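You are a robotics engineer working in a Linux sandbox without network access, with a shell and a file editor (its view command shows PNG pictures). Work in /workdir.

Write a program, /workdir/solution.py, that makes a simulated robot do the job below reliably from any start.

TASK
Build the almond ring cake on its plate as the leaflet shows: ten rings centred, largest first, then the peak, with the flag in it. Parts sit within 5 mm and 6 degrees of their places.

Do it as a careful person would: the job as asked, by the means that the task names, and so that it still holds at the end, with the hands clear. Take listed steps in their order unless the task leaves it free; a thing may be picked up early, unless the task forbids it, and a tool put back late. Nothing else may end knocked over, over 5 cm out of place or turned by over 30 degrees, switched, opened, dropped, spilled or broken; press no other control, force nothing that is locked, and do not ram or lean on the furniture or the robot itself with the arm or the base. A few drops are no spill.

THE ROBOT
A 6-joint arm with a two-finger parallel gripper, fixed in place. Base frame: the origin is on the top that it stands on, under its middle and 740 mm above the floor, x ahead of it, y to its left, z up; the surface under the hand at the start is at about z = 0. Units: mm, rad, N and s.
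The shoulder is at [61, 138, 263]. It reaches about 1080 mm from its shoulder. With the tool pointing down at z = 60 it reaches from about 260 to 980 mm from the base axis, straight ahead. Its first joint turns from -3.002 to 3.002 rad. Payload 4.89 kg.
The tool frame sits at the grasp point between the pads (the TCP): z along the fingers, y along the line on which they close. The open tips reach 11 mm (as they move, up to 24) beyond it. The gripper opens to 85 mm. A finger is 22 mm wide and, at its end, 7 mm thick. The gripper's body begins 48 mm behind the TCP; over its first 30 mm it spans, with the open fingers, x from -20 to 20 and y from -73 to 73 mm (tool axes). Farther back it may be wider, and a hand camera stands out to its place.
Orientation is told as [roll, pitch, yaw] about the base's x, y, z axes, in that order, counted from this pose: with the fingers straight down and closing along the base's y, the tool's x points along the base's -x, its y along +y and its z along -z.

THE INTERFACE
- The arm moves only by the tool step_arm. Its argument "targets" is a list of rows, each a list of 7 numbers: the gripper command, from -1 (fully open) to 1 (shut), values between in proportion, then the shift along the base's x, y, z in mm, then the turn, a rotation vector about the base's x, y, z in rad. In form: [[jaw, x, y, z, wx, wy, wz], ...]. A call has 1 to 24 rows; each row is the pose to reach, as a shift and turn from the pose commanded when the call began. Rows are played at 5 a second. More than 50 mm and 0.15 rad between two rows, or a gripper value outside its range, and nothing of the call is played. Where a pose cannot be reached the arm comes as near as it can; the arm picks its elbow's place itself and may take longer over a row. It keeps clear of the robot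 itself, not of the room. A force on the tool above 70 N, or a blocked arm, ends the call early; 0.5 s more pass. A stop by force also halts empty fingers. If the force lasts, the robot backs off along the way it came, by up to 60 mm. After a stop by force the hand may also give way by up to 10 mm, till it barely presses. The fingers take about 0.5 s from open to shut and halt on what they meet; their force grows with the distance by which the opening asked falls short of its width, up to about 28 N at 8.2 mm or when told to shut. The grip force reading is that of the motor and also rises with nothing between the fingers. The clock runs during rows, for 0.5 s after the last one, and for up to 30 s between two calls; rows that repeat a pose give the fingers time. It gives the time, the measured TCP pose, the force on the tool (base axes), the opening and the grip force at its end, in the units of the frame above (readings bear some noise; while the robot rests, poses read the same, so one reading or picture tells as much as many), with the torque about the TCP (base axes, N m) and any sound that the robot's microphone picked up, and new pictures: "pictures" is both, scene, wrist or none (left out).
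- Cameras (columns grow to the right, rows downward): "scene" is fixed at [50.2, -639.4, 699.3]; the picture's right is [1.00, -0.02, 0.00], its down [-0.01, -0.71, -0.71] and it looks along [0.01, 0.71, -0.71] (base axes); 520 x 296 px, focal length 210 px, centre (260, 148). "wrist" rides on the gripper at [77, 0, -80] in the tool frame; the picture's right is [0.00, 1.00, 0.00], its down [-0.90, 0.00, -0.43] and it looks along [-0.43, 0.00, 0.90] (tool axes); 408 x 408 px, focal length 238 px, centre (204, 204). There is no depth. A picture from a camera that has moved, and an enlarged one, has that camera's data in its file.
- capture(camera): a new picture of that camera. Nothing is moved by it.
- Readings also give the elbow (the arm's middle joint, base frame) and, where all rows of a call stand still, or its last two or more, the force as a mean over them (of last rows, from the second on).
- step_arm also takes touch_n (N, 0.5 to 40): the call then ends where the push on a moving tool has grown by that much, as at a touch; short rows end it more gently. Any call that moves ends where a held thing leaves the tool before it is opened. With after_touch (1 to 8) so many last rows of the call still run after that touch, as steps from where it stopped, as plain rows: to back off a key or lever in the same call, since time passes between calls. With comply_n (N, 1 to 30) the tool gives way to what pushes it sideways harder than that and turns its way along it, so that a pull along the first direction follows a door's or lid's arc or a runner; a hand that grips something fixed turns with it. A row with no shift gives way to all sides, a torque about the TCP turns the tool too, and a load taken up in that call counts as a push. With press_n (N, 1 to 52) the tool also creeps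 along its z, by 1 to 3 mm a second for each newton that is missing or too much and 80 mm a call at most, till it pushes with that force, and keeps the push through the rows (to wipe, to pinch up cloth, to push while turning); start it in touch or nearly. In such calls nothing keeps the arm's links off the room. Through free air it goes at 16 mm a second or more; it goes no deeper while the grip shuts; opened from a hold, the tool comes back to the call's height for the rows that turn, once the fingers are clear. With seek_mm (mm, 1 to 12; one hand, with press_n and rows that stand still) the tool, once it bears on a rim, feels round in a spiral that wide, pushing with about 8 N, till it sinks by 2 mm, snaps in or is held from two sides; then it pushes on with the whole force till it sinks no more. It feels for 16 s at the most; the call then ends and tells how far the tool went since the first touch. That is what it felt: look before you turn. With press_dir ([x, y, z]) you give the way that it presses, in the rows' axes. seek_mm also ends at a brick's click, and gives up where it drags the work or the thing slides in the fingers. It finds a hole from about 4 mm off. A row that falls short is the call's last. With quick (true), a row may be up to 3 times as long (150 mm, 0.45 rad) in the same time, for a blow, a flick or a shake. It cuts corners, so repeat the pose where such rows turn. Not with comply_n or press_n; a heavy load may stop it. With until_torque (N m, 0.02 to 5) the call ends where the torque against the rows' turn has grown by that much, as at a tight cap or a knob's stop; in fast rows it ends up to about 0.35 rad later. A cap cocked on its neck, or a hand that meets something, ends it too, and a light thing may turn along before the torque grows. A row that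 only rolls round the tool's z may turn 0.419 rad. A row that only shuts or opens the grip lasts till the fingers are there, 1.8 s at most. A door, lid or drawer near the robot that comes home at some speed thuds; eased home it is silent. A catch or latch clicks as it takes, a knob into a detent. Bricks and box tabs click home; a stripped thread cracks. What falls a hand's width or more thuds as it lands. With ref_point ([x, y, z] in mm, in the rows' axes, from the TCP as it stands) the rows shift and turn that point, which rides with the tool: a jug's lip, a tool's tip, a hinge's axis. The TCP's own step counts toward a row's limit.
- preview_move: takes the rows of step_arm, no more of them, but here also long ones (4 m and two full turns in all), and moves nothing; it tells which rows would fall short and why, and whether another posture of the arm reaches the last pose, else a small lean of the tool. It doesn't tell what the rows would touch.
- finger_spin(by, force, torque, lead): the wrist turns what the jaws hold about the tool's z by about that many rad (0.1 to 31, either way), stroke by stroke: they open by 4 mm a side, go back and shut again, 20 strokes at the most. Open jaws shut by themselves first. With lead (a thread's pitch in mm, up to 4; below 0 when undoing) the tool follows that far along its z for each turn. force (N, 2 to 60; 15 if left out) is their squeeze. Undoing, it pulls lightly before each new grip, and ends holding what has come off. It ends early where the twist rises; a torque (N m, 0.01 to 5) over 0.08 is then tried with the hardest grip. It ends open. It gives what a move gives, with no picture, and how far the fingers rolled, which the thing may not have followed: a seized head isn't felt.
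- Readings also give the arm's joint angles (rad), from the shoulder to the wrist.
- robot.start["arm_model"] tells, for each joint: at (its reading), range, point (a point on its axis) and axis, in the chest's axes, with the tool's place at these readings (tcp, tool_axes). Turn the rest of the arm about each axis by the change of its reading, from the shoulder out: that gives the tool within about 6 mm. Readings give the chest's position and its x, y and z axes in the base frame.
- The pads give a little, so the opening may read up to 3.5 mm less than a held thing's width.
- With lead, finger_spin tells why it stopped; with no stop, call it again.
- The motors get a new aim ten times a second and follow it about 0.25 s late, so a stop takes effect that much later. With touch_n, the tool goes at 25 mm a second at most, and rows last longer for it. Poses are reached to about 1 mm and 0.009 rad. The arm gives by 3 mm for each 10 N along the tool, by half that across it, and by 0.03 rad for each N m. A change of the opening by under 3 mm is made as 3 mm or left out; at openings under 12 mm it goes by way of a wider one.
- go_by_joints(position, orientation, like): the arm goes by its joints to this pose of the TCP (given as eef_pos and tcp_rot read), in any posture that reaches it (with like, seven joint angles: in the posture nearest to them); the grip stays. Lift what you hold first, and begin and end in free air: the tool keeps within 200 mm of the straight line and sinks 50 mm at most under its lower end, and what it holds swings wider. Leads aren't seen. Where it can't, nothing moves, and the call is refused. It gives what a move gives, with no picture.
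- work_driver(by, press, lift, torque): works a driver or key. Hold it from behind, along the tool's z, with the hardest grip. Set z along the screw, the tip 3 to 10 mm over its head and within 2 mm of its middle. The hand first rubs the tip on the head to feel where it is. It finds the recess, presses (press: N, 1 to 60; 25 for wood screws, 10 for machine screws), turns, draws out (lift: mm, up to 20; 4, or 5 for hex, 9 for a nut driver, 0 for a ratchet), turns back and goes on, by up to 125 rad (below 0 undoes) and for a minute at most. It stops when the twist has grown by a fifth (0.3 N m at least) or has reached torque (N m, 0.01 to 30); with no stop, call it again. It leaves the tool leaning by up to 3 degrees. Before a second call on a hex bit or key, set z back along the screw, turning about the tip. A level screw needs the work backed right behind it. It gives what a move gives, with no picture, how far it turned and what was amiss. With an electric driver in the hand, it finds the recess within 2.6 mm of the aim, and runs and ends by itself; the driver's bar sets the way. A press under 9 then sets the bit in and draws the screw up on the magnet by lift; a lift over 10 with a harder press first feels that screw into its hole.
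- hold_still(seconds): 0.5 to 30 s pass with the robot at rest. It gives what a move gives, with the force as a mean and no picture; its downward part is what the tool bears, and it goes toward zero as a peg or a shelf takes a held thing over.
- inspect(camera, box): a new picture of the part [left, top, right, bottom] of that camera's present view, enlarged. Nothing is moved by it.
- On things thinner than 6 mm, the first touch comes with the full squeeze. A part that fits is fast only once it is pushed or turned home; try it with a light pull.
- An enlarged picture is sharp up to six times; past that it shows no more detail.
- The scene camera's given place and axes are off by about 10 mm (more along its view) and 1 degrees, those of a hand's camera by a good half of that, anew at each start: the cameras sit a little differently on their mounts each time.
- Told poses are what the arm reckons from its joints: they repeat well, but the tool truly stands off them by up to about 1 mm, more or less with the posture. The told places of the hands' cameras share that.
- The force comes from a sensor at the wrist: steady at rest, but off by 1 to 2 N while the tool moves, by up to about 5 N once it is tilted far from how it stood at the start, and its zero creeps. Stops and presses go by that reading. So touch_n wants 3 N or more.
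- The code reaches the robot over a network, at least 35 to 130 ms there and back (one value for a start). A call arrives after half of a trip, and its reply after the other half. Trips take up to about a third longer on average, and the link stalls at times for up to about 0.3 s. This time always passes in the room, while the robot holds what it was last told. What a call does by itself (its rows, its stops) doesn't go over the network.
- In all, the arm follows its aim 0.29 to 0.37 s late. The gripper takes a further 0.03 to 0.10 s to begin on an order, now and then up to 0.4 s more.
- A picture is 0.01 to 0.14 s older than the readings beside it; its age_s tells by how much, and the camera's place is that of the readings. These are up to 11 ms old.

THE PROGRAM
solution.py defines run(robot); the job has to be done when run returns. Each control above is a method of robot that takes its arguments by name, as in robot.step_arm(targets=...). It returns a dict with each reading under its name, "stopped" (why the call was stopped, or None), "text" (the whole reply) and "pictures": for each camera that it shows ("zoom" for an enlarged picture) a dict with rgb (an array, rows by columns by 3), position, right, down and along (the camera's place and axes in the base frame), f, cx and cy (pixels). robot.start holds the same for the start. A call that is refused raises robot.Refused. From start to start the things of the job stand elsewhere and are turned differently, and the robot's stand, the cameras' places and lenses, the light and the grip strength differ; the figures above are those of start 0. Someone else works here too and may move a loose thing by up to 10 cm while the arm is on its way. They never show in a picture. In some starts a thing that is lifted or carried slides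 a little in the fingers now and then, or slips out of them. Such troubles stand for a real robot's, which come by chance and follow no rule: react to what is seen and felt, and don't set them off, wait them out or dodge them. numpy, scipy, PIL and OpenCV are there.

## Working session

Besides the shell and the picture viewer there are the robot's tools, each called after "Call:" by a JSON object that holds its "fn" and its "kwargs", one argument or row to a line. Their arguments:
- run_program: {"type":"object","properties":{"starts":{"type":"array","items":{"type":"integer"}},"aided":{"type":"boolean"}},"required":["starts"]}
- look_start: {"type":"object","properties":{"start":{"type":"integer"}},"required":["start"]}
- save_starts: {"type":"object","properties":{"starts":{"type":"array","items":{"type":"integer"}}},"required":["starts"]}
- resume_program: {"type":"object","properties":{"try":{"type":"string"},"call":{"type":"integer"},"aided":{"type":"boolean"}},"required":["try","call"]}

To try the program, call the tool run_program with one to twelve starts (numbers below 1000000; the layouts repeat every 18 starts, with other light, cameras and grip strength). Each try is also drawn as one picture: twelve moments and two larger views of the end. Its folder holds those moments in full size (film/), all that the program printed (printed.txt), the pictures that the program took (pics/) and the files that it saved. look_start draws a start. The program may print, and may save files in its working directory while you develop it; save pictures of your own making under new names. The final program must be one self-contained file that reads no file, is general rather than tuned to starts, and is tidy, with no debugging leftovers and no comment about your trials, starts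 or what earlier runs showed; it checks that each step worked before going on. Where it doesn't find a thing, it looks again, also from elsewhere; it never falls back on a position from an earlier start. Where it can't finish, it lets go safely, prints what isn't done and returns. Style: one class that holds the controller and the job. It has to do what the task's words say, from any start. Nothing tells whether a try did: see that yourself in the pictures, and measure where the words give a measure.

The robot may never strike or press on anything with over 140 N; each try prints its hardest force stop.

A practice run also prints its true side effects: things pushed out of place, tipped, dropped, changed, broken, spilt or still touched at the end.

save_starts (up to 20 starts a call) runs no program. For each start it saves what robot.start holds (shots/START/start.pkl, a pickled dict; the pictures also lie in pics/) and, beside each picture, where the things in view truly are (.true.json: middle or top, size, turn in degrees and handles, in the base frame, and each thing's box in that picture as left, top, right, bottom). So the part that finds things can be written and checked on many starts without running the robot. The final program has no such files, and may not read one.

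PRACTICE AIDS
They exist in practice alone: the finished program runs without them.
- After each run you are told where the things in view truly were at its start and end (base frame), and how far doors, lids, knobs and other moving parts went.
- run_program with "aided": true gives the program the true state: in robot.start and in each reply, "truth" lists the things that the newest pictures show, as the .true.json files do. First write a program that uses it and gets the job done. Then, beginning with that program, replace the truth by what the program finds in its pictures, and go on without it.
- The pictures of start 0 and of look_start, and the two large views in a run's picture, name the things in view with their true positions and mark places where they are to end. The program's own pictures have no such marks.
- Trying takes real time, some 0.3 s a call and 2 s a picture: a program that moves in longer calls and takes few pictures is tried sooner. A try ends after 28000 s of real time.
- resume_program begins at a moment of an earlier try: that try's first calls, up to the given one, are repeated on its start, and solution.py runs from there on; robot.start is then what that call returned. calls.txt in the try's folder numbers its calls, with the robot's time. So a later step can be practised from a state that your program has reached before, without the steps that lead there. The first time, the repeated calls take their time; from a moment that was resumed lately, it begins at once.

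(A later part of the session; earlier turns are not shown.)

Call:
{"fn": "run_program", "kwargs": {
  "starts": [10,3,2,11,12,1],
  "aided": true
}}

```text
start 10: the program ran to its end; ended at 854 s after 470 calls; force stops 0; side effects: none; picture: runs/027_start10/film.png
truly, at the start (base frame, mm): footed cake plate middle [561.0, 34.0, 15.0], turned 47.0 degrees; almond ring middle [358.0, -427.0, 15.0], turned -25.0 degrees; almond ring middle [937.0, 187.0, 16.0], turned 135.0 degrees; almond ring middle [219.0, -261.0, 16.0], turned 176.0 degrees; almond ring middle [563.0, -318.0, 16.0], turned 25.0 degrees; almond ring middle [823.0, 45.0, 16.0], turned -107.0 degrees; almond ring middle [818.0, 296.0, 16.0], turned -156.0 degrees; almond ring middle [774.0, 173.0, 16.0], turned 45.0 degrees; almond ring middle [443.0, -242.0, 16.0], turned -61.0 degrees; almond ring middle [357.0, -129.0, 16.0], turned 142.0 degrees; almond ring middle [684.0, 120.0, 16.0], turned 29.0 degrees; almond peak middle [719.0, 228.0, 21.0], turned 100.0 degrees; cake flag middle [661.0, 187.0, 42.0], turned 45.0 degrees; ring cake leaflet middle [372.0, 160.0, 133.0], turned 42.0 degrees; right cooling board middle [817.0, 166.0, 14.0], turned 45.0 degrees
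truly, at the end (base frame, mm): footed cake plate middle [561.0, 34.0, 15.0], turned 47.0 degrees; almond ring middle [562.0, 34.0, 38.0], turned 15.0 degrees; almond ring middle [560.0, 34.0, 54.0], turned 64.0 degrees; almond ring middle [561.0, 34.0, 70.0], turned -122.0 degrees; almond ring middle [563.0, 34.0, 86.0], turned 46.0 degrees; almond ring middle [562.0, 34.0, 102.0], turned -117.0 degrees; almond ring middle [561.0, 34.0, 118.0], turned -175.0 degrees; almond ring middle [561.0, 35.0, 134.0], turned 35.0 degrees; almond ring middle [562.0, 34.0, 150.0], turned -31.0 degrees; almond ring middle [561.0, 34.0, 166.0], turned 161.0 degrees; almond ring middle [561.0, 34.0, 182.0], turned -70.0 degrees; almond peak middle [561.0, 35.0, 203.0], turned 81.0 degrees; cake flag middle [661.0, 187.0, 42.0], turned 45.0 degrees; ring cake leaflet middle [372.0, 157.0, 133.0], turned 42.0 degrees
 grip flag cost 0.0 angles [ 4.1  0.  -0.  40.6] room 19
Trying again: the flag has moved.
[725s p153 c396] look flag n1 share 0.82/133 [660.9 186.   42.4] t3.9 err[-0.1 -1.   0.4] T0 seat-off 
[725s p153 c396]   holder [[-69.5  57. ]]
[725s p153 c396]   grip flag cost 0.0 angles [ 4.   0.  -0.  41.1] room 19
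Trying again: the flag has moved.
[736s p156 c403] look flag n1 share 0.80/133 [660.8 187.   40.9] t3.5 err[-0.2 -0.  -1.1] T0 seat-off 
[736s p156 c403]   holder [[-80.  56.]]
[736s p156 c403]   grip flag cost 0.0 angles [ 4.1  0.  -0.  40.4] room 19
Trying again: the flag has moved.
[747s p159 c410] look flag n44 share 0.77/131 [661.1 186.3  42.1] t3.2 err[ 0.1 -0.7  0.1] T0 seat-off 
[747s p159 c410]   holder [[-80.   56.5]]
[747s p159 c410]   grip flag cost 0.0 angles [ 4.   0.  -0.  40.9] room 19
Trying again: the flag has moved.
[759s p162 c417] look flag n44 share 0.78/129 [661.1 186.7  41.5] t3.0 err[ 0.1 -0.3 -0.5] T0 seat-off 
[759s p162 c417]   holder [[-69.5  55.5]]
[759s p162 c417]   grip flag cost 0.0 angles [ 4.1  0.  -0.  40.6] room 19
Trying again: the flag has moved.
[771s p165 c424] look flag n1 share 0.82/133 [661.  186.5  41.9] t3.7 err[-0.  -0.5 -0.1] T0 seat-off 
[771s p165 c424]   holder [[-69.5  56.5]]
[771s p165 c424]   grip flag cost 0.0 angles [ 4.  0. -0. 41.] room 19
Trying again: the flag has moved.
[782s p168 c431] look flag n1 share 0.84/133 [660.9 186.5  41.8] t3.7 err[-0.1 -0.5 -0.2] T0 seat-off 
[782s p168 c431]   holder [[-80.  57.]]
[782s p168 c431]   grip flag cost 0.0 angles [ 4.  0. -0. 41.] room 19
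Trying again: the flag has moved.
[793s p171 c438] look flag n1 share 0.80/133 [661.  186.2  41.8] t3.3 err[ 0.  -0.8 -0.2] T0 seat-off 
[793s p171 c438]   holder [[-80.  57.]]
[793s p171 c438]   grip flag cost 0.0 angles [ 4.   0.  -0.  40.5] room 19
Trying again: the flag has moved.
[804s p174 c445] look flag n44 share 0.76/131 [661.  186.4  42.2] t3.2 err[ 0.  -0.6  0.2] T0 seat-off 
[804s p174 c445]   holder [[-80.   56.5]]
[804s p174 c445]   grip flag cost 0.0 angles [ 4.   0.  -0.  40.9] room 19
Trying again: the flag has moved.
Stopped: it will not stay in its place.
[809s p175 c449] shift leaflet -99 [446.6 221.9 133. ] 42.5 limit -3.14 true [445.0, 225.0, 133.0] 42.0 0
[852s p179 c468] shifted [374.  155.2 133. ] 42.5 limit -0.68 true [372.0, 157.0, 133.0] 42.0 0
Not done: flag.
[854s p179 c469] END level 11 cpu 38
TRUE off/z/tilt 1/0/0 1/0/0 0/0/0 2/0/0 1/0/0 0/0/0 1/0/0 1/0/0 0/0/0 0/0/0 1/0/0 169/-187/0

start 3: the program ran to its end; ended at 563 s after 293 calls; force stops 0; side effects: none; picture: runs/027_start3/film.png
truly, at the start (base frame, mm): footed cake plate middle [557.0, 6.0, 15.0], turned 39.0 degrees; almond ring middle [368.0, -384.0, 16.0], turned 92.0 degrees; almond ring middle [935.0, 194.0, 16.0], turned -161.0 degrees; almond ring middle [185.0, -277.0, 14.0], turned -61.0 degrees; almond ring middle [541.0, -278.0, 16.0], turned -80.0 degrees; almond ring middle [834.0, 33.0, 16.0], turned -107.0 degrees; almond ring middle [827.0, 307.0, 16.0], turned 40.0 degrees; almond ring middle [780.0, 168.0, 16.0], turned 40.0 degrees; almond ring middle [408.0, -188.0, 16.0], turned 45.0 degrees; almond ring middle [362.0, -70.0, 16.0], turned 59.0 degrees; almond ring middle [720.0, 102.0, 16.0], turned 50.0 degrees;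 almond peak middle [696.0, 202.0, 21.0], turned -54.0 degrees; cake flag middle [699.0, 121.0, 22.0], turned -14.0 degrees; ring cake leaflet middle [385.0, 199.0, 133.0], turned 50.0 degrees
truly, at the end (base frame, mm): footed cake plate middle [557.0, 6.0, 15.0], turned 39.0 degrees; almond ring middle [558.0, 6.0, 38.0], turned 141.0 degrees; almond ring middle [557.0, 5.0, 54.0], turned 119.0 degrees; almond ring middle [558.0, 6.0, 70.0], turned -40.0 degrees; almond ring middle [558.0, 6.0, 86.0], turned -59.0 degrees; almond ring middle [558.0, 5.0, 102.0], turned -108.0 degrees; almond ring middle [557.0, 6.0, 118.0], turned 18.0 degrees; almond ring middle [558.0, 6.0, 134.0], turned 28.0 degrees; almond ring middle [557.0, 6.0, 150.0], turned 75.0 degrees; almond ring middle [558.0, 7.0, 166.0], turned 79.0 degrees; almond ring middle [720.0, 102.0, 16.0], turned 50.0 degrees; almond peak middle [696.0, 202.0, 21.0], turned -54.0 degrees; cake flag middle [699.0, 121.0, 22.0], turned -14.0 degrees; right cooling board middle [822.0, 157.0, 14.0], turned 40.0 degrees; ring cake leaflet middle [430.0, 247.0, 133.0], turned 48.0 degrees
 0.87/288 [362.5 -70.5  16.1] t0.1 err[ 0.5 -0.5  0.1] T0 seat-off 
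[526s p100 c271]   grip 60 mm ring cost 0.0 angles [-38.8   0.1   0.1  -6.2] room 42
[532s p101 c274]   lower left -0.7 F [0.5, 0.5, 0.3] 
[533s p101 c275]   squeeze w60.0 asked 56.6 58.3 6.6 calls 1
[536s p102 c278]   hold same n1 share 0.93/120 [439.1 -62.9  47.5] t0.9 err[ 1.1 -0.9 -0.5] T0 | was 0.0 err[ 0.6 -0.7 -0.4] T0 F 5.9
[540s p103 c280]   hover same 0.92/560 [557.8   6.3 188.1] t0.3 err[ 0.8 -0.7  0.1] T0
[556s p106 c288] look 60 mm ring n1 share 0.97/151 [559.    6.4 166.1] t0.0 err[ 1.  -0.6  0.1] T0 seat-off [1.1 0.4 0.4]
Traceback (most recent call last):
  File "solution.py", line 1625, in run
    b.work()
    ~~~~~~^^
  File "solution.py", line 1390, in work
    self.attempt(self.build)
    ~~~~~~~~~~~~^^^^^^^^^^^^
  File "solution.py", line 1381, in attempt
    step()
    ~~~~^^
  File "solution.py", line 1367, in build
    self.advance()
    ~~~~~~~~~~~~^^
  File "solution.py", line 1523, in advance
    super().advance()
    ~~~~~~~~~~~~~~~^^
  File "solution.py", line 1342, in advance
    self.locate(part)
    ~~~~~~~~~~~^^^^^^
  File "solution.py", line 1085, in locate
    if part.pose is not None and self.close_look(part, yaw):
                                 ~~~~~~~~~~~~~~~^^^^^^^^^^^
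  File "solution.py", line 1469, in close_look
    ok = super().close_look(part, yaw)
  File "solution.py", line 1049, in close_look
    found = self.search(part, views)
  File "solution.py", line 1031, in search
    fits += self.spot(part, views, self.levels(part))
            ~~~~~~~~~^^^^^^^^^^^^^^^^^^^^^^^^^^^^^^^^
  File "solution.py", line 805, in spot
    for guess in (guess for level in levels for guess in self.round_guesses(part, view, level)):
                 ^^^^^^^^^^^^^^^^^^^^^^^^^^^^^^^^^^^^^^^^^^^^^^^^^^^^^^^^^^^^^^^^^^^^^^^^^^^^^^
  File "solution.py", line 805, in <genexpr>
    for guess in (guess for level in levels for guess in self.round_guesses(part, view, level)):
                                                         ~~~~~~~~~~~~~~~~~~^^^^^^^^^^^^^^^^^^^
  File "solution.py", line 755, in round_guesses
    response = cv2.filter2D(plan, -1, on / on.sum() - off / off.sum())
cv2.error: OpenCV(4.12.0) /io/opencv/modules/imgproc/src/filter.dispatch.cpp:1527: error: (-215:Assertion failed) !_src.empty() in function 'filter2D'

[563s p108 c292] END level 9 cpu 23
TRUE off/z/tilt 1/0/0 1/0/0 1/0/0 1/0/0 1/0/0 0/0/0 1/0/0 0/0/0 1/0/0 189/-166/0 240/-182/0 174/-207/92

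start 2: the program ran to its end; ended at 1926 s after 975 calls; force stops 0; side effects: tower ring9 on the floor; picture: runs/027_start2/film.png
truly, at the start (base frame, mm): footed cake plate middle [600.0, 50.0, 15.0], turned 126.0 degrees; almond ring middle [403.0, -399.0, 14.0], turned 118.0 degrees; almond ring middle [972.0, 195.0, 16.0], turned 44.0 degrees; almond ring middle [322.0, -194.0, 16.0], turned 45.0 degrees; almond ring middle [583.0, -209.0, 16.0], turned 45.0 degrees; almond ring middle [883.0, 76.0, 16.0], turned -141.0 degrees; almond ring middle [872.0, 333.0, 16.0], turned -125.0 degrees; almond ring middle [816.0, 174.0, 16.0], turned -134.0 degrees; almond ring middle [467.0, -148.0, 16.0], turned 45.0 degrees; almond ring middle [424.0, -65.0, 16.0], turned 30.0 degrees; almond ring middle [754.0, 125.0, 16.0], turned 44.0 degrees; almond peak middle [781.0, 271.0, 21.0], turned -39.0 degrees; cake flag middle [1002.0, 302.0, 7.0], turned 107.0 degrees; ring cake leaflet middle [410.0, 208.0, 133.0], turned 42.0 degrees
truly, at the end (base frame, mm): footed cake plate middle [600.0, 50.0, 15.0], turned 126.0 degrees; almond ring middle [600.0, 49.0, 38.0], turned 148.0 degrees; almond ring middle [600.0, 50.0, 54.0], turned -46.0 degrees; almond ring middle [601.0, 51.0, 70.0], turned 65.0 degrees; almond ring middle [599.0, 51.0, 86.0], turned 65.0 degrees; almond ring middle [601.0, 50.0, 102.0], turned -150.0 degrees; almond ring middle [602.0, 51.0, 118.0], turned -155.0 degrees; almond ring middle [602.0, 50.0, 134.0], turned -143.0 degrees; almond ring middle [602.0, 50.0, 150.0], turned 65.0 degrees; almond ring middle [601.0, 54.0, 166.0], turned 43.0 degrees; almond peak middle [580.0, -204.0, 21.0], turned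 -153.0 degrees; cake flag middle [436.0, 63.0, 4.0], turned -69.0 degrees; ring cake leaflet middle [409.0, 207.0, 133.0], turned 42.0 degrees
w50.0 asked 42.6 44.4 4.2 calls 7
[1629s p287 c832]   hold SLID [-2.2  0.1  1.7] 8deg n1 share 0.92/114 [728.9  15.8 212.1] t1.9 err[ 0.9  0.8 -0.9] T0 | was 8.7 err[-0.1  0.7  1. ] T0 F 4.4
[1632s p288 c834]   hover same 0.99/237 [599.8  50.9 204.5] t0.2 err[ 0.8 -0.1 -1.5] T2
[1647s p291 c842] look 50 mm ring n2 share 0.88/138 [598.9  51.  181.5] t9.4 err[-0.1  1.  -0.5] T0 seat-off [-1.8  0.7 -1.3]
[1647s p291 c842]   grip 50 mm ring cost 0.0 angles [-9.2  9.4  0.5 -0.8] room 44
[1654s p292 c845]   lower left 0.2 F [1.0, -1.3, 0.2] 
[1663s p292 c852]   squeeze w50.0 asked 42.5 44.0 4.4 calls 7
[1667s p293 c855]   hold SLID [-2.7  0.1  1.4] 10deg n1 share 0.90/116 [729.3  16.  211. ] t0.8 err[ 0.3  0.  -2. ] T0 | was 9.5 err[-0.7  0.   0.1] T0 F 4.2
[1670s p294 c857]   hover same 0.95/237 [599.1  50.7 204.6] t0.1 err[ 0.1  0.7 -1.4] T1
[1685s p297 c865] look 50 mm ring n2 share 0.93/138 [598.9  51.  181.7] t10.6 err[-0.1  1.  -0.3] T0 seat-off [-1.9  0.8 -1. ]
[1685s p297 c865]   grip 50 mm ring cost 0.0 angles [-9.8 10.5  1.7 -0.1] room 44
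[1692s p298 c868]   lower left 0.7 F [1.6, -0.9, 0.9] 
[1702s p298 c875]   squeeze w50.0 asked 42.7 42.4 0.3 calls 7
Trying again: the fingers missed the 50 mm ring.
[1716s p301 c883] look 50 mm ring n82 share 0.83/54 [588.2  54.7 170.1] t40.3 err[-858.8  216.7  902.1] T180 seat-off [-1.9  0.8 -1. ]
[1716s p301 c883]   close look FAILED 50 mm ring
[1743s p306 c893] look 50 mm ring n37 share 0.72/101 [1100.9  424.5  188.8] t32.6 err[-346.1  586.5  920.8] T180 seat-off 
[1743s p306 c893]   close look FAILED 50 mm ring
[1788s p315 c913] look 50 mm ring n36 share 0.33/16 [588.4  70.7  16. ] t0.0 err[-858.6  232.7  748. ] T180 seat-off 
[1788s p315 c913]   close look FAILED 50 mm ring
[1836s p324 c934] look 50 mm ring n39 share 0.29/259 [602.1 310.2  25.2] t10.8 err[-844.9  472.2  757.2] T180 seat-off 
[1836s p324 c934]   close look FAILED 50 mm ring
[1883s p333 c954] look 50 mm ring n44 share 0.60/72 [483.2 455.8  45.9] t15.9 err[-963.8  617.8  777.9] T180 seat-off 
[1883s p333 c954]   close look FAILED 50 mm ring
Stopped: the 50 mm ring is not to be found.
[1883s p333 c955] shift leaflet -42 [439.2 232.9 133. ] 42.5 limit -3.14 true [440.0, 236.0, 133.0] 43.0 0
[1924s p337 c973] shifted [408.3 204.5 133. ] 42.5 limit -0.65 true [409.0, 207.0, 133.0] 42.0 0
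Not done: 50 mm ring, peak, flag.
[1926s p337 c974] END level 9 cpu 104
TRUE off/z/tilt 1/0/0 0/0/0 1/0/0 1/0/0 1/0/0 2/0/0 2/0/0 2/0/0 4/0/0 ? 255/-182/0 171/-225/90

start 11: the program ran to its end; ended at 958 s after 503 calls; force stops 0; side effects: none; picture: runs/027_start11/film.png
truly, at the start (base frame, mm): footed cake plate middle [601.0, 50.0, 15.0], turned 45.0 degrees; almond ring middle [414.0, -372.0, 16.0], turned -43.0 degrees; almond ring middle [964.0, 203.0, 16.0], turned 46.0 degrees; almond ring middle [323.0, -192.0, 16.0], turned 43.0 degrees; almond ring middle [621.0, -252.0, 16.0], turned 174.0 degrees; almond ring middle [871.0, 57.0, 16.0], turned 131.0 degrees; almond ring middle [826.0, 379.0, 16.0], turned 137.0 degrees; almond ring middle [894.0, 302.0, 16.0], turned -47.0 degrees; almond ring middle [449.0, -141.0, 16.0], turned 97.0 degrees; almond ring middle [433.0, 2.0, 16.0], turned -40.0 degrees; almond ring middle [704.0, 184.0, 16.0], turned -16.0 degrees; almond peak middle [791.0, 281.0, 21.0], turned -65.0 degrees; cake flag middle [639.0, 227.0, 12.0], turned 155.0 degrees; ring cake leaflet middle [373.0, 191.0, 133.0], turned 48.0 degrees; left cooling board middle [450.0, -203.0, 4.0], turned 43.0 degrees
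truly, at the end (base frame, mm): footed cake plate middle [601.0, 50.0, 15.0], turned 45.0 degrees; almond ring middle [601.0, 50.0, 38.0], turned 7.0 degrees; almond ring middle [601.0, 51.0, 54.0], turned -43.0 degrees; almond ring middle [601.0, 50.0, 70.0], turned 84.0 degrees; almond ring middle [601.0, 51.0, 86.0], turned -168.0 degrees; almond ring middle [602.0, 51.0, 102.0], turned 122.0 degrees; almond ring middle [602.0, 51.0, 118.0], turned 115.0 degrees; almond ring middle [601.0, 50.0, 134.0], turned -106.0 degrees; almond ring middle [601.0, 50.0, 150.0], turned 119.0 degrees; almond ring middle [601.0, 51.0, 166.0], turned -39.0 degrees; almond ring middle [601.0, 50.0, 182.0], turned -26.0 degrees; almond peak middle [601.0, 50.0, 203.0], turned -85.0 degrees; cake flag middle [638.0, 233.0, 11.0], turned 155.0 degrees; ring cake leaflet middle [371.0, 192.0, 133.0], turned 47.0 degrees
 2.1 angles [ 12.6   5.6 -10.   60.4] room 34
[839s p162 c441]   lower left 16.7 F [-0.5, 1.2, 1.6] stopped in row 7: the force on the tool 
Trying again: something is in the way of the fingers at the flag.
[848s p164 c446] look flag n1 share 1.00/252 [638.4 234.   10.4] t93.4 err[ 0.4  2.  -0.6] T94 seat-off 
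[848s p164 c446]   holder [[24.  -2.5]]
[848s p164 c446]   grip flag cost 2.1 angles [ 12.6   5.6 -10.   60.3] room 33
[854s p165 c449]   lower left 18.2 F [-0.1, 0.5, 1.4] stopped in row 7: the force on the tool 
Trying again: something is in the way of the fingers at the flag.
[862s p167 c454] look flag n1 share 1.00/252 [638.5 233.7  12. ] t93.5 err[0.5 0.7 1. ] T94 seat-off 
[862s p167 c454]   holder [[24. -2.]]
[862s p167 c454]   grip flag cost 2.1 angles [ 12.6   5.7 -10.   60.3] room 34
[868s p168 c457]   lower left 16.8 F [-0.2, 0.8, 0.6] stopped in row 7: the force on the tool 
Trying again: something is in the way of the fingers at the flag.
[877s p170 c462] look flag n1 share 1.00/252 [638.4 233.7  11.3] t93.8 err[0.4 0.7 0.3] T94 seat-off 
[877s p170 c462]   holder [[23.5 -2. ]]
[877s p170 c462]   grip flag cost 2.1 angles [ 12.6   5.6 -10.   60.4] room 34
[883s p171 c465]   lower left 16.9 F [-1.7, 0.7, 1.3] stopped in row 7: the force on the tool 
Trying again: something is in the way of the fingers at the flag.
[892s p173 c470] look flag n1 share 1.00/252 [638.3 233.7  11.6] t93.8 err[0.3 0.7 0.6] T94 seat-off 
[892s p173 c470]   holder [[23.5 -2. ]]
[892s p173 c470]   grip flag cost 2.1 angles [ 12.6   5.6 -10.   60.3] room 34
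[898s p174 c473]   lower left 16.6 F [0.6, 1.1, 0.7] stopped in row 7: the force on the tool 
Trying again: something is in the way of the fingers at the flag.
[907s p176 c478] look flag n1 share 1.00/252 [638.1 233.9  11.2] t93.7 err[0.1 0.9 0.2] T94 seat-off 
[907s p176 c478]   holder [[24. -2.]]
[907s p176 c478]   grip flag cost 1.2 angles [12.2  7.  -9.1 52. ] room 35
[912s p177 c481]   lower left 18.0 F [-0.5, 1.7, 1.6] stopped in row 7: the force on the tool 
Trying again: something is in the way of the fingers at the flag.
Stopped: it will not stay in its place.
[914s p177 c483] shift leaflet -81 [428.9 251.1 133. ] 47.5 limit -3.14 true [427.0, 251.0, 133.0] 47.0 0
[956s p181 c501] shifted [374.4 191.5 133. ] 47.5 limit -0.63 true [371.0, 192.0, 133.0] 47.0 0
Not done: flag.
[958s p181 c502] END level 11 cpu 30
TRUE off/z/tilt 0/0/0 1/0/0 0/0/0 1/0/0 1/0/0 1/0/0 0/0/0 0/0/0 1/0/0 0/0/0 0/0/0 184/-218/94

start 12: the program ran to its end; ended at 1022 s after 544 calls; force stops 0; side effects: none; picture: runs/027_start12/film.png
truly, at the start (base frame, mm): footed cake plate middle [590.0, -2.0, 15.0], turned -43.0 degrees; almond ring middle [417.0, -374.0, 16.0], turned 104.0 degrees; almond ring middle [943.0, 157.0, 16.0], turned 45.0 degrees; almond ring middle [187.0, -257.0, 14.0], turned -87.0 degrees; almond ring middle [534.0, -253.0, 16.0], turned 40.0 degrees; almond ring middle [825.0, 19.0, 16.0], turned 45.0 degrees; almond ring middle [861.0, 278.0, 16.0], turned -87.0 degrees; almond ring middle [774.0, 174.0, 16.0], turned 45.0 degrees; almond ring middle [423.0, -183.0, 16.0], turned 40.0 degrees; almond ring middle [341.0, -86.0, 16.0], turned 133.0 degrees; almond ring middle [727.0, 81.0, 16.0], turned 45.0 degrees; almond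 peak middle [711.0, 251.0, 21.0], turned 45.0 degrees; cake flag middle [655.0, 125.0, 11.0], turned -169.0 degrees; ring cake leaflet middle [406.0, 218.0, 133.0], turned 49.0 degrees; right cooling board middle [817.0, 166.0, 14.0], turned 45.0 degrees
truly, at the end (base frame, mm): footed cake plate middle [590.0, -2.0, 15.0], turned -43.0 degrees; almond ring middle [590.0, -3.0, 38.0], turned 153.0 degrees; almond ring middle [591.0, -3.0, 54.0], turned -35.0 degrees; almond ring middle [590.0, -4.0, 70.0], turned -55.0 degrees; almond ring middle [590.0, -2.0, 86.0], turned 60.0 degrees; almond ring middle [591.0, -3.0, 102.0], turned 34.0 degrees; almond ring middle [590.0, -3.0, 118.0], turned -108.0 degrees; almond ring middle [590.0, -3.0, 134.0], turned 25.0 degrees; almond ring middle [589.0, -4.0, 150.0], turned 62.0 degrees; almond ring middle [590.0, -3.0, 166.0], turned 165.0 degrees; almond ring middle [589.0, -2.0, 182.0], turned 45.0 degrees; almond peak middle [590.0, -9.0, 202.0], turned 26.0 degrees; cake flag middle [518.0, -265.0, 12.0], turned -134.0 degrees; ring cake leaflet middle [405.0, 218.0, 133.0], turned 47.0 degrees
.7] t90.4 err[-2.  -0.   1.7] T91 | was 90.1 err[-2.2 -0.1  1. ] T91 F 26.4
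[927s p168 c493] look flag n1 share 1.00/254 [ 516.9 -264.5   12.2] t89.4 err[-1.1 -0.5  0.2] T90 seat-off 
[927s p168 c493]   holder []
[927s p168 c493]   grip flag cost 0.0 angles [-43.2   0.   -0.    0.1] room 42
[932s p169 c496]   lower left -0.3 F [-0.7, 0.0, 0.1] 
[934s p169 c497]   squeeze w13.0 asked 7.0 12.8 26.7 calls 1
[938s p170 c500]   hold SLID [ 2.1 -0.6 -1.5] 3deg n1 share 0.85/97 [ 573.1 -160.2   46.8] t88.8 err[-1.9  0.8  0.8] T91 | was 89.7 err[-0.7  0.7 -1.5] T91 F 26.9
[946s p171 c503]   hover same 0.95/767 [576.   -9.9 259. ] t0.2 err[-1.  -0.9  2. ] T3
[948s p171 c504]   set_down calls 1 stopped in row 8: the force on the tool changed by as much as was asked; the commanded pose now lies on the row's line, as far along as the tool got
Trying again: the flag met something above its place.
[952s p172 c507]   hold same n1 share 0.84/96 [ 537.1 -155.   280.7] t1.0 err[ 0.1 -1.   0.7] T3 | was 0.3 err[-0.1 -0.4  1.2] T3 F 26.5
[955s p173 c509]   hover same 0.99/747 [576.2  -9.3 258.2] t0.3 err[-0.8 -0.3  1.2] T3
[957s p173 c510]   set_down calls 1 stopped in row 7: the force on the tool changed by as much as was asked; the commanded pose now lies on the row's line, as far along as the tool got
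Trying again: the flag met something above its place.
[961s p174 c513]   hold same n1 share 0.84/95 [ 536.6 -155.4  281.2] t1.3 err[-0.4 -1.4  1.2] T3 | was 0.3 err[-0.7 -0.7  1.2] T3 F 27.2
[964s p175 c515]   hover same 1.00/753 [576.2  -9.7 258.4] t0.1 err[-0.8 -0.7  1.4] T3
[966s p175 c516]   set_down calls 1 stopped in row 7: the force on the tool changed by as much as was asked; the commanded pose now lies on the row's line, as far along as the tool got
Trying again: the flag met something above its place.
Stopped: it will not stay in its place.
[968s p176 c518]   hold SLID [ 0.2 -0.3 -0.3] 1deg n1 share 0.86/96 [576.7 -10.2 281.3] t1.2 err[-0.3 -1.2  1.3] T3 | was 0.1 err[-0.7 -0.9  1.3] T3 F 27.3
[975s p177 c521]   hold SLID [-0.1 -0.3 -0.4] 1deg n1 share 1.00/89 [ 518.6 -260.5   40. ] t90.3 err[-1.4  0.5  2. ] T91 | was 90.0 err[-1.5  0.7  1.4] T91 F 27.5
[981s p177 c524] shift leaflet -45 [432.8 245.4 133. ] 47.5 limit -3.14
[1020s p181 c542] shifted [402.7 213.4 133. ] 47.5 limit -0.70 true [405.0, 218.0, 133.0] 47.0 0
Not done: flag.
[1022s p181 c543] END level 11 cpu 30
TRUE off/z/tilt 1/0/0 1/0/0 2/0/0 0/0/0 1/0/0 1/0/0 1/0/0 2/0/0 1/0/0 1/0/0 7/-0/0 260/-217/90

start 1: the program ran to its end; ended at 955 s after 513 calls; force stops 0; side effects: none; picture: runs/027_start1/film.png
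truly, at the start (base frame, mm): footed cake plate middle [625.0, -34.0, 15.0], turned -135.0 degrees; almond ring middle [367.0, -422.0, 15.0], turned -46.0 degrees; almond ring middle [945.0, 103.0, 16.0], turned 62.0 degrees; almond ring middle [286.0, -230.0, 16.0], turned 45.0 degrees; almond ring middle [593.0, -239.0, 16.0], turned -52.0 degrees; almond ring middle [825.0, 19.0, 16.0], turned 45.0 degrees; almond ring middle [808.0, 316.0, 16.0], turned 45.0 degrees; almond ring middle [774.0, 174.0, 16.0], turned 45.0 degrees; almond ring middle [434.0, -167.0, 16.0], turned 12.0 degrees; almond ring middle [390.0, -53.0, 16.0], turned -100.0 degrees; almond ring middle [715.0, 108.0, 16.0], turned 164.0 degrees; almond peak middle [711.0, 251.0, 21.0], turned 45.0 degrees; cake flag middle [667.0, 145.0, 12.0], turned 116.0 degrees; ring cake leaflet middle [413.0, 227.0, 133.0], turned 51.0 degrees; right cooling board middle [817.0, 166.0, 14.0], turned 45.0 degrees
truly, at the end (base frame, mm): footed cake plate middle [625.0, -34.0, 15.0], turned -135.0 degrees; almond ring middle [624.0, -33.0, 38.0], turned -25.0 degrees; almond ring middle [625.0, -32.0, 54.0], turned -6.0 degrees; almond ring middle [625.0, -33.0, 70.0], turned 64.0 degrees; almond ring middle [626.0, -33.0, 86.0], turned -32.0 degrees; almond ring middle [625.0, -32.0, 102.0], turned 35.0 degrees; almond ring middle [626.0, -33.0, 118.0], turned 26.0 degrees; almond ring middle [625.0, -32.0, 134.0], turned 25.0 degrees; almond ring middle [626.0, -33.0, 150.0], turned 33.0 degrees; almond ring middle [626.0, -33.0, 166.0], turned -89.0 degrees; almond ring middle [626.0, -32.0, 182.0], turned 155.0 degrees; almond peak middle [632.0, -26.0, 203.0], turned 17.0 degrees; cake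 flag middle [474.0, 15.0, 4.0], turned 162.0 degrees
ped in row 11: the force on the tool changed by as much as was asked; the commanded pose now lies on the row's line, as far along as the tool got
Trying again: the flag met something above its place.
[882s p168 c474]   hold same n19 share 0.40/31 [616.8 -30.1 272.1] t11.6 err[ 3.8  1.9 -7.9] T17 | was 0.1 err[-2.2  2.8 -5.1] T17 F 23.7
Trying again: the flag cannot be set down as it is held.
[887s p169 c477]   hold same n19 share 0.53/35 [763.  -70.7 304.7] t16.1 err[ 3.   1.3 -7.3] T17 | was 0.1 err[-2.7  2.2 -5. ] T17 F 23.9
[890s p170 c479]   hover same 0.99/194 [610.8 -29.  258.4] t0.1 err[-2.2  3.  -5.6] T17
[893s p170 c480]   set_down calls 1 stopped in row 11: the force on the tool changed by as much as was asked; the commanded pose now lies on the row's line, as far along as the tool got
Trying again: the flag met something above its place.
[897s p171 c483]   hold same n19 share 0.55/35 [758.8 -69.4 272.7] t15.0 err[-2.2  2.6 -6.3] T22 | was 0.1 err[-3.1  2.2 -4.3] T22 F 24.0
[900s p172 c485]   hover same 0.99/205 [610.  -28.8 259. ] t0.3 err[-3.   3.2 -4. ] T22
[927s p177 c497] look flag n48 share 0.98/254 [ 662.3 -198.3    4. ] t90.7 err[ 0.3  0.7 -0. ] T90 seat-off 
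[927s p177 c497]   holder []
[927s p177 c497]   grip flag cost 0.6 angles [-31.9  10.1   5.5 -28.5] room 44
[933s p178 c500]   lower left -0.0 F [0.0, 0.2, 1.1] 
[934s p178 c501]   squeeze w13.0 asked 7.0 12.8 23.4 calls 1
[936s p179 c503]   hold SLID [-0.7  0.3 -0.4] 1deg n1 share 0.96/101 [ 663.1 -197.8   36.8] t90.8 err[ 0.1  1.2 -0.2] T91 | was 90.6 err[-0.3  1.4 -0.5] T91 F 22.7
[945s p180 c506]   hover same 0.99/517 [610.3 -31.1 258.9] t0.3 err[ 0.3 -0.1 -0.1] T0
[948s p180 c507]   set_down calls 1 stopped in row 9: the force on the tool changed by as much as was asked; the commanded pose now lies on the row's line, as far along as the tool got
Trying again: the flag met something above its place.
Stopped: it will not stay in its place.
[950s p181 c509]   hold SLID [0.5 0.1 0.1] 1deg n1 share 0.97/99 [610.  -31.1 279.8] t1.5 err[-0.   0.9 -0.2] T0 | was 0.2 err[ 0.4  0.6 -0.5] T0 F 22.7
Stopped: the flag cannot be set down as it is held.
[951s p181 c511] shift leaflet -24 [433.7 245.6 133. ] 52.5 limit -3.14 true [429.0, 245.0, 133.0] 52.0 0
Stopped: there is no clear way for the arm.
Not done: the leaflet is not back in its place.
Not done: flag.
[955s p181 c512] END level 11 cpu 35
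TRUE off/z/tilt 1/0/0 2/0/0 1/0/0 1/0/0 2/0/0 1/0/0 2/0/0 1/0/0 1/0/0 2/0/0 11/0/0 144/-225/90
```

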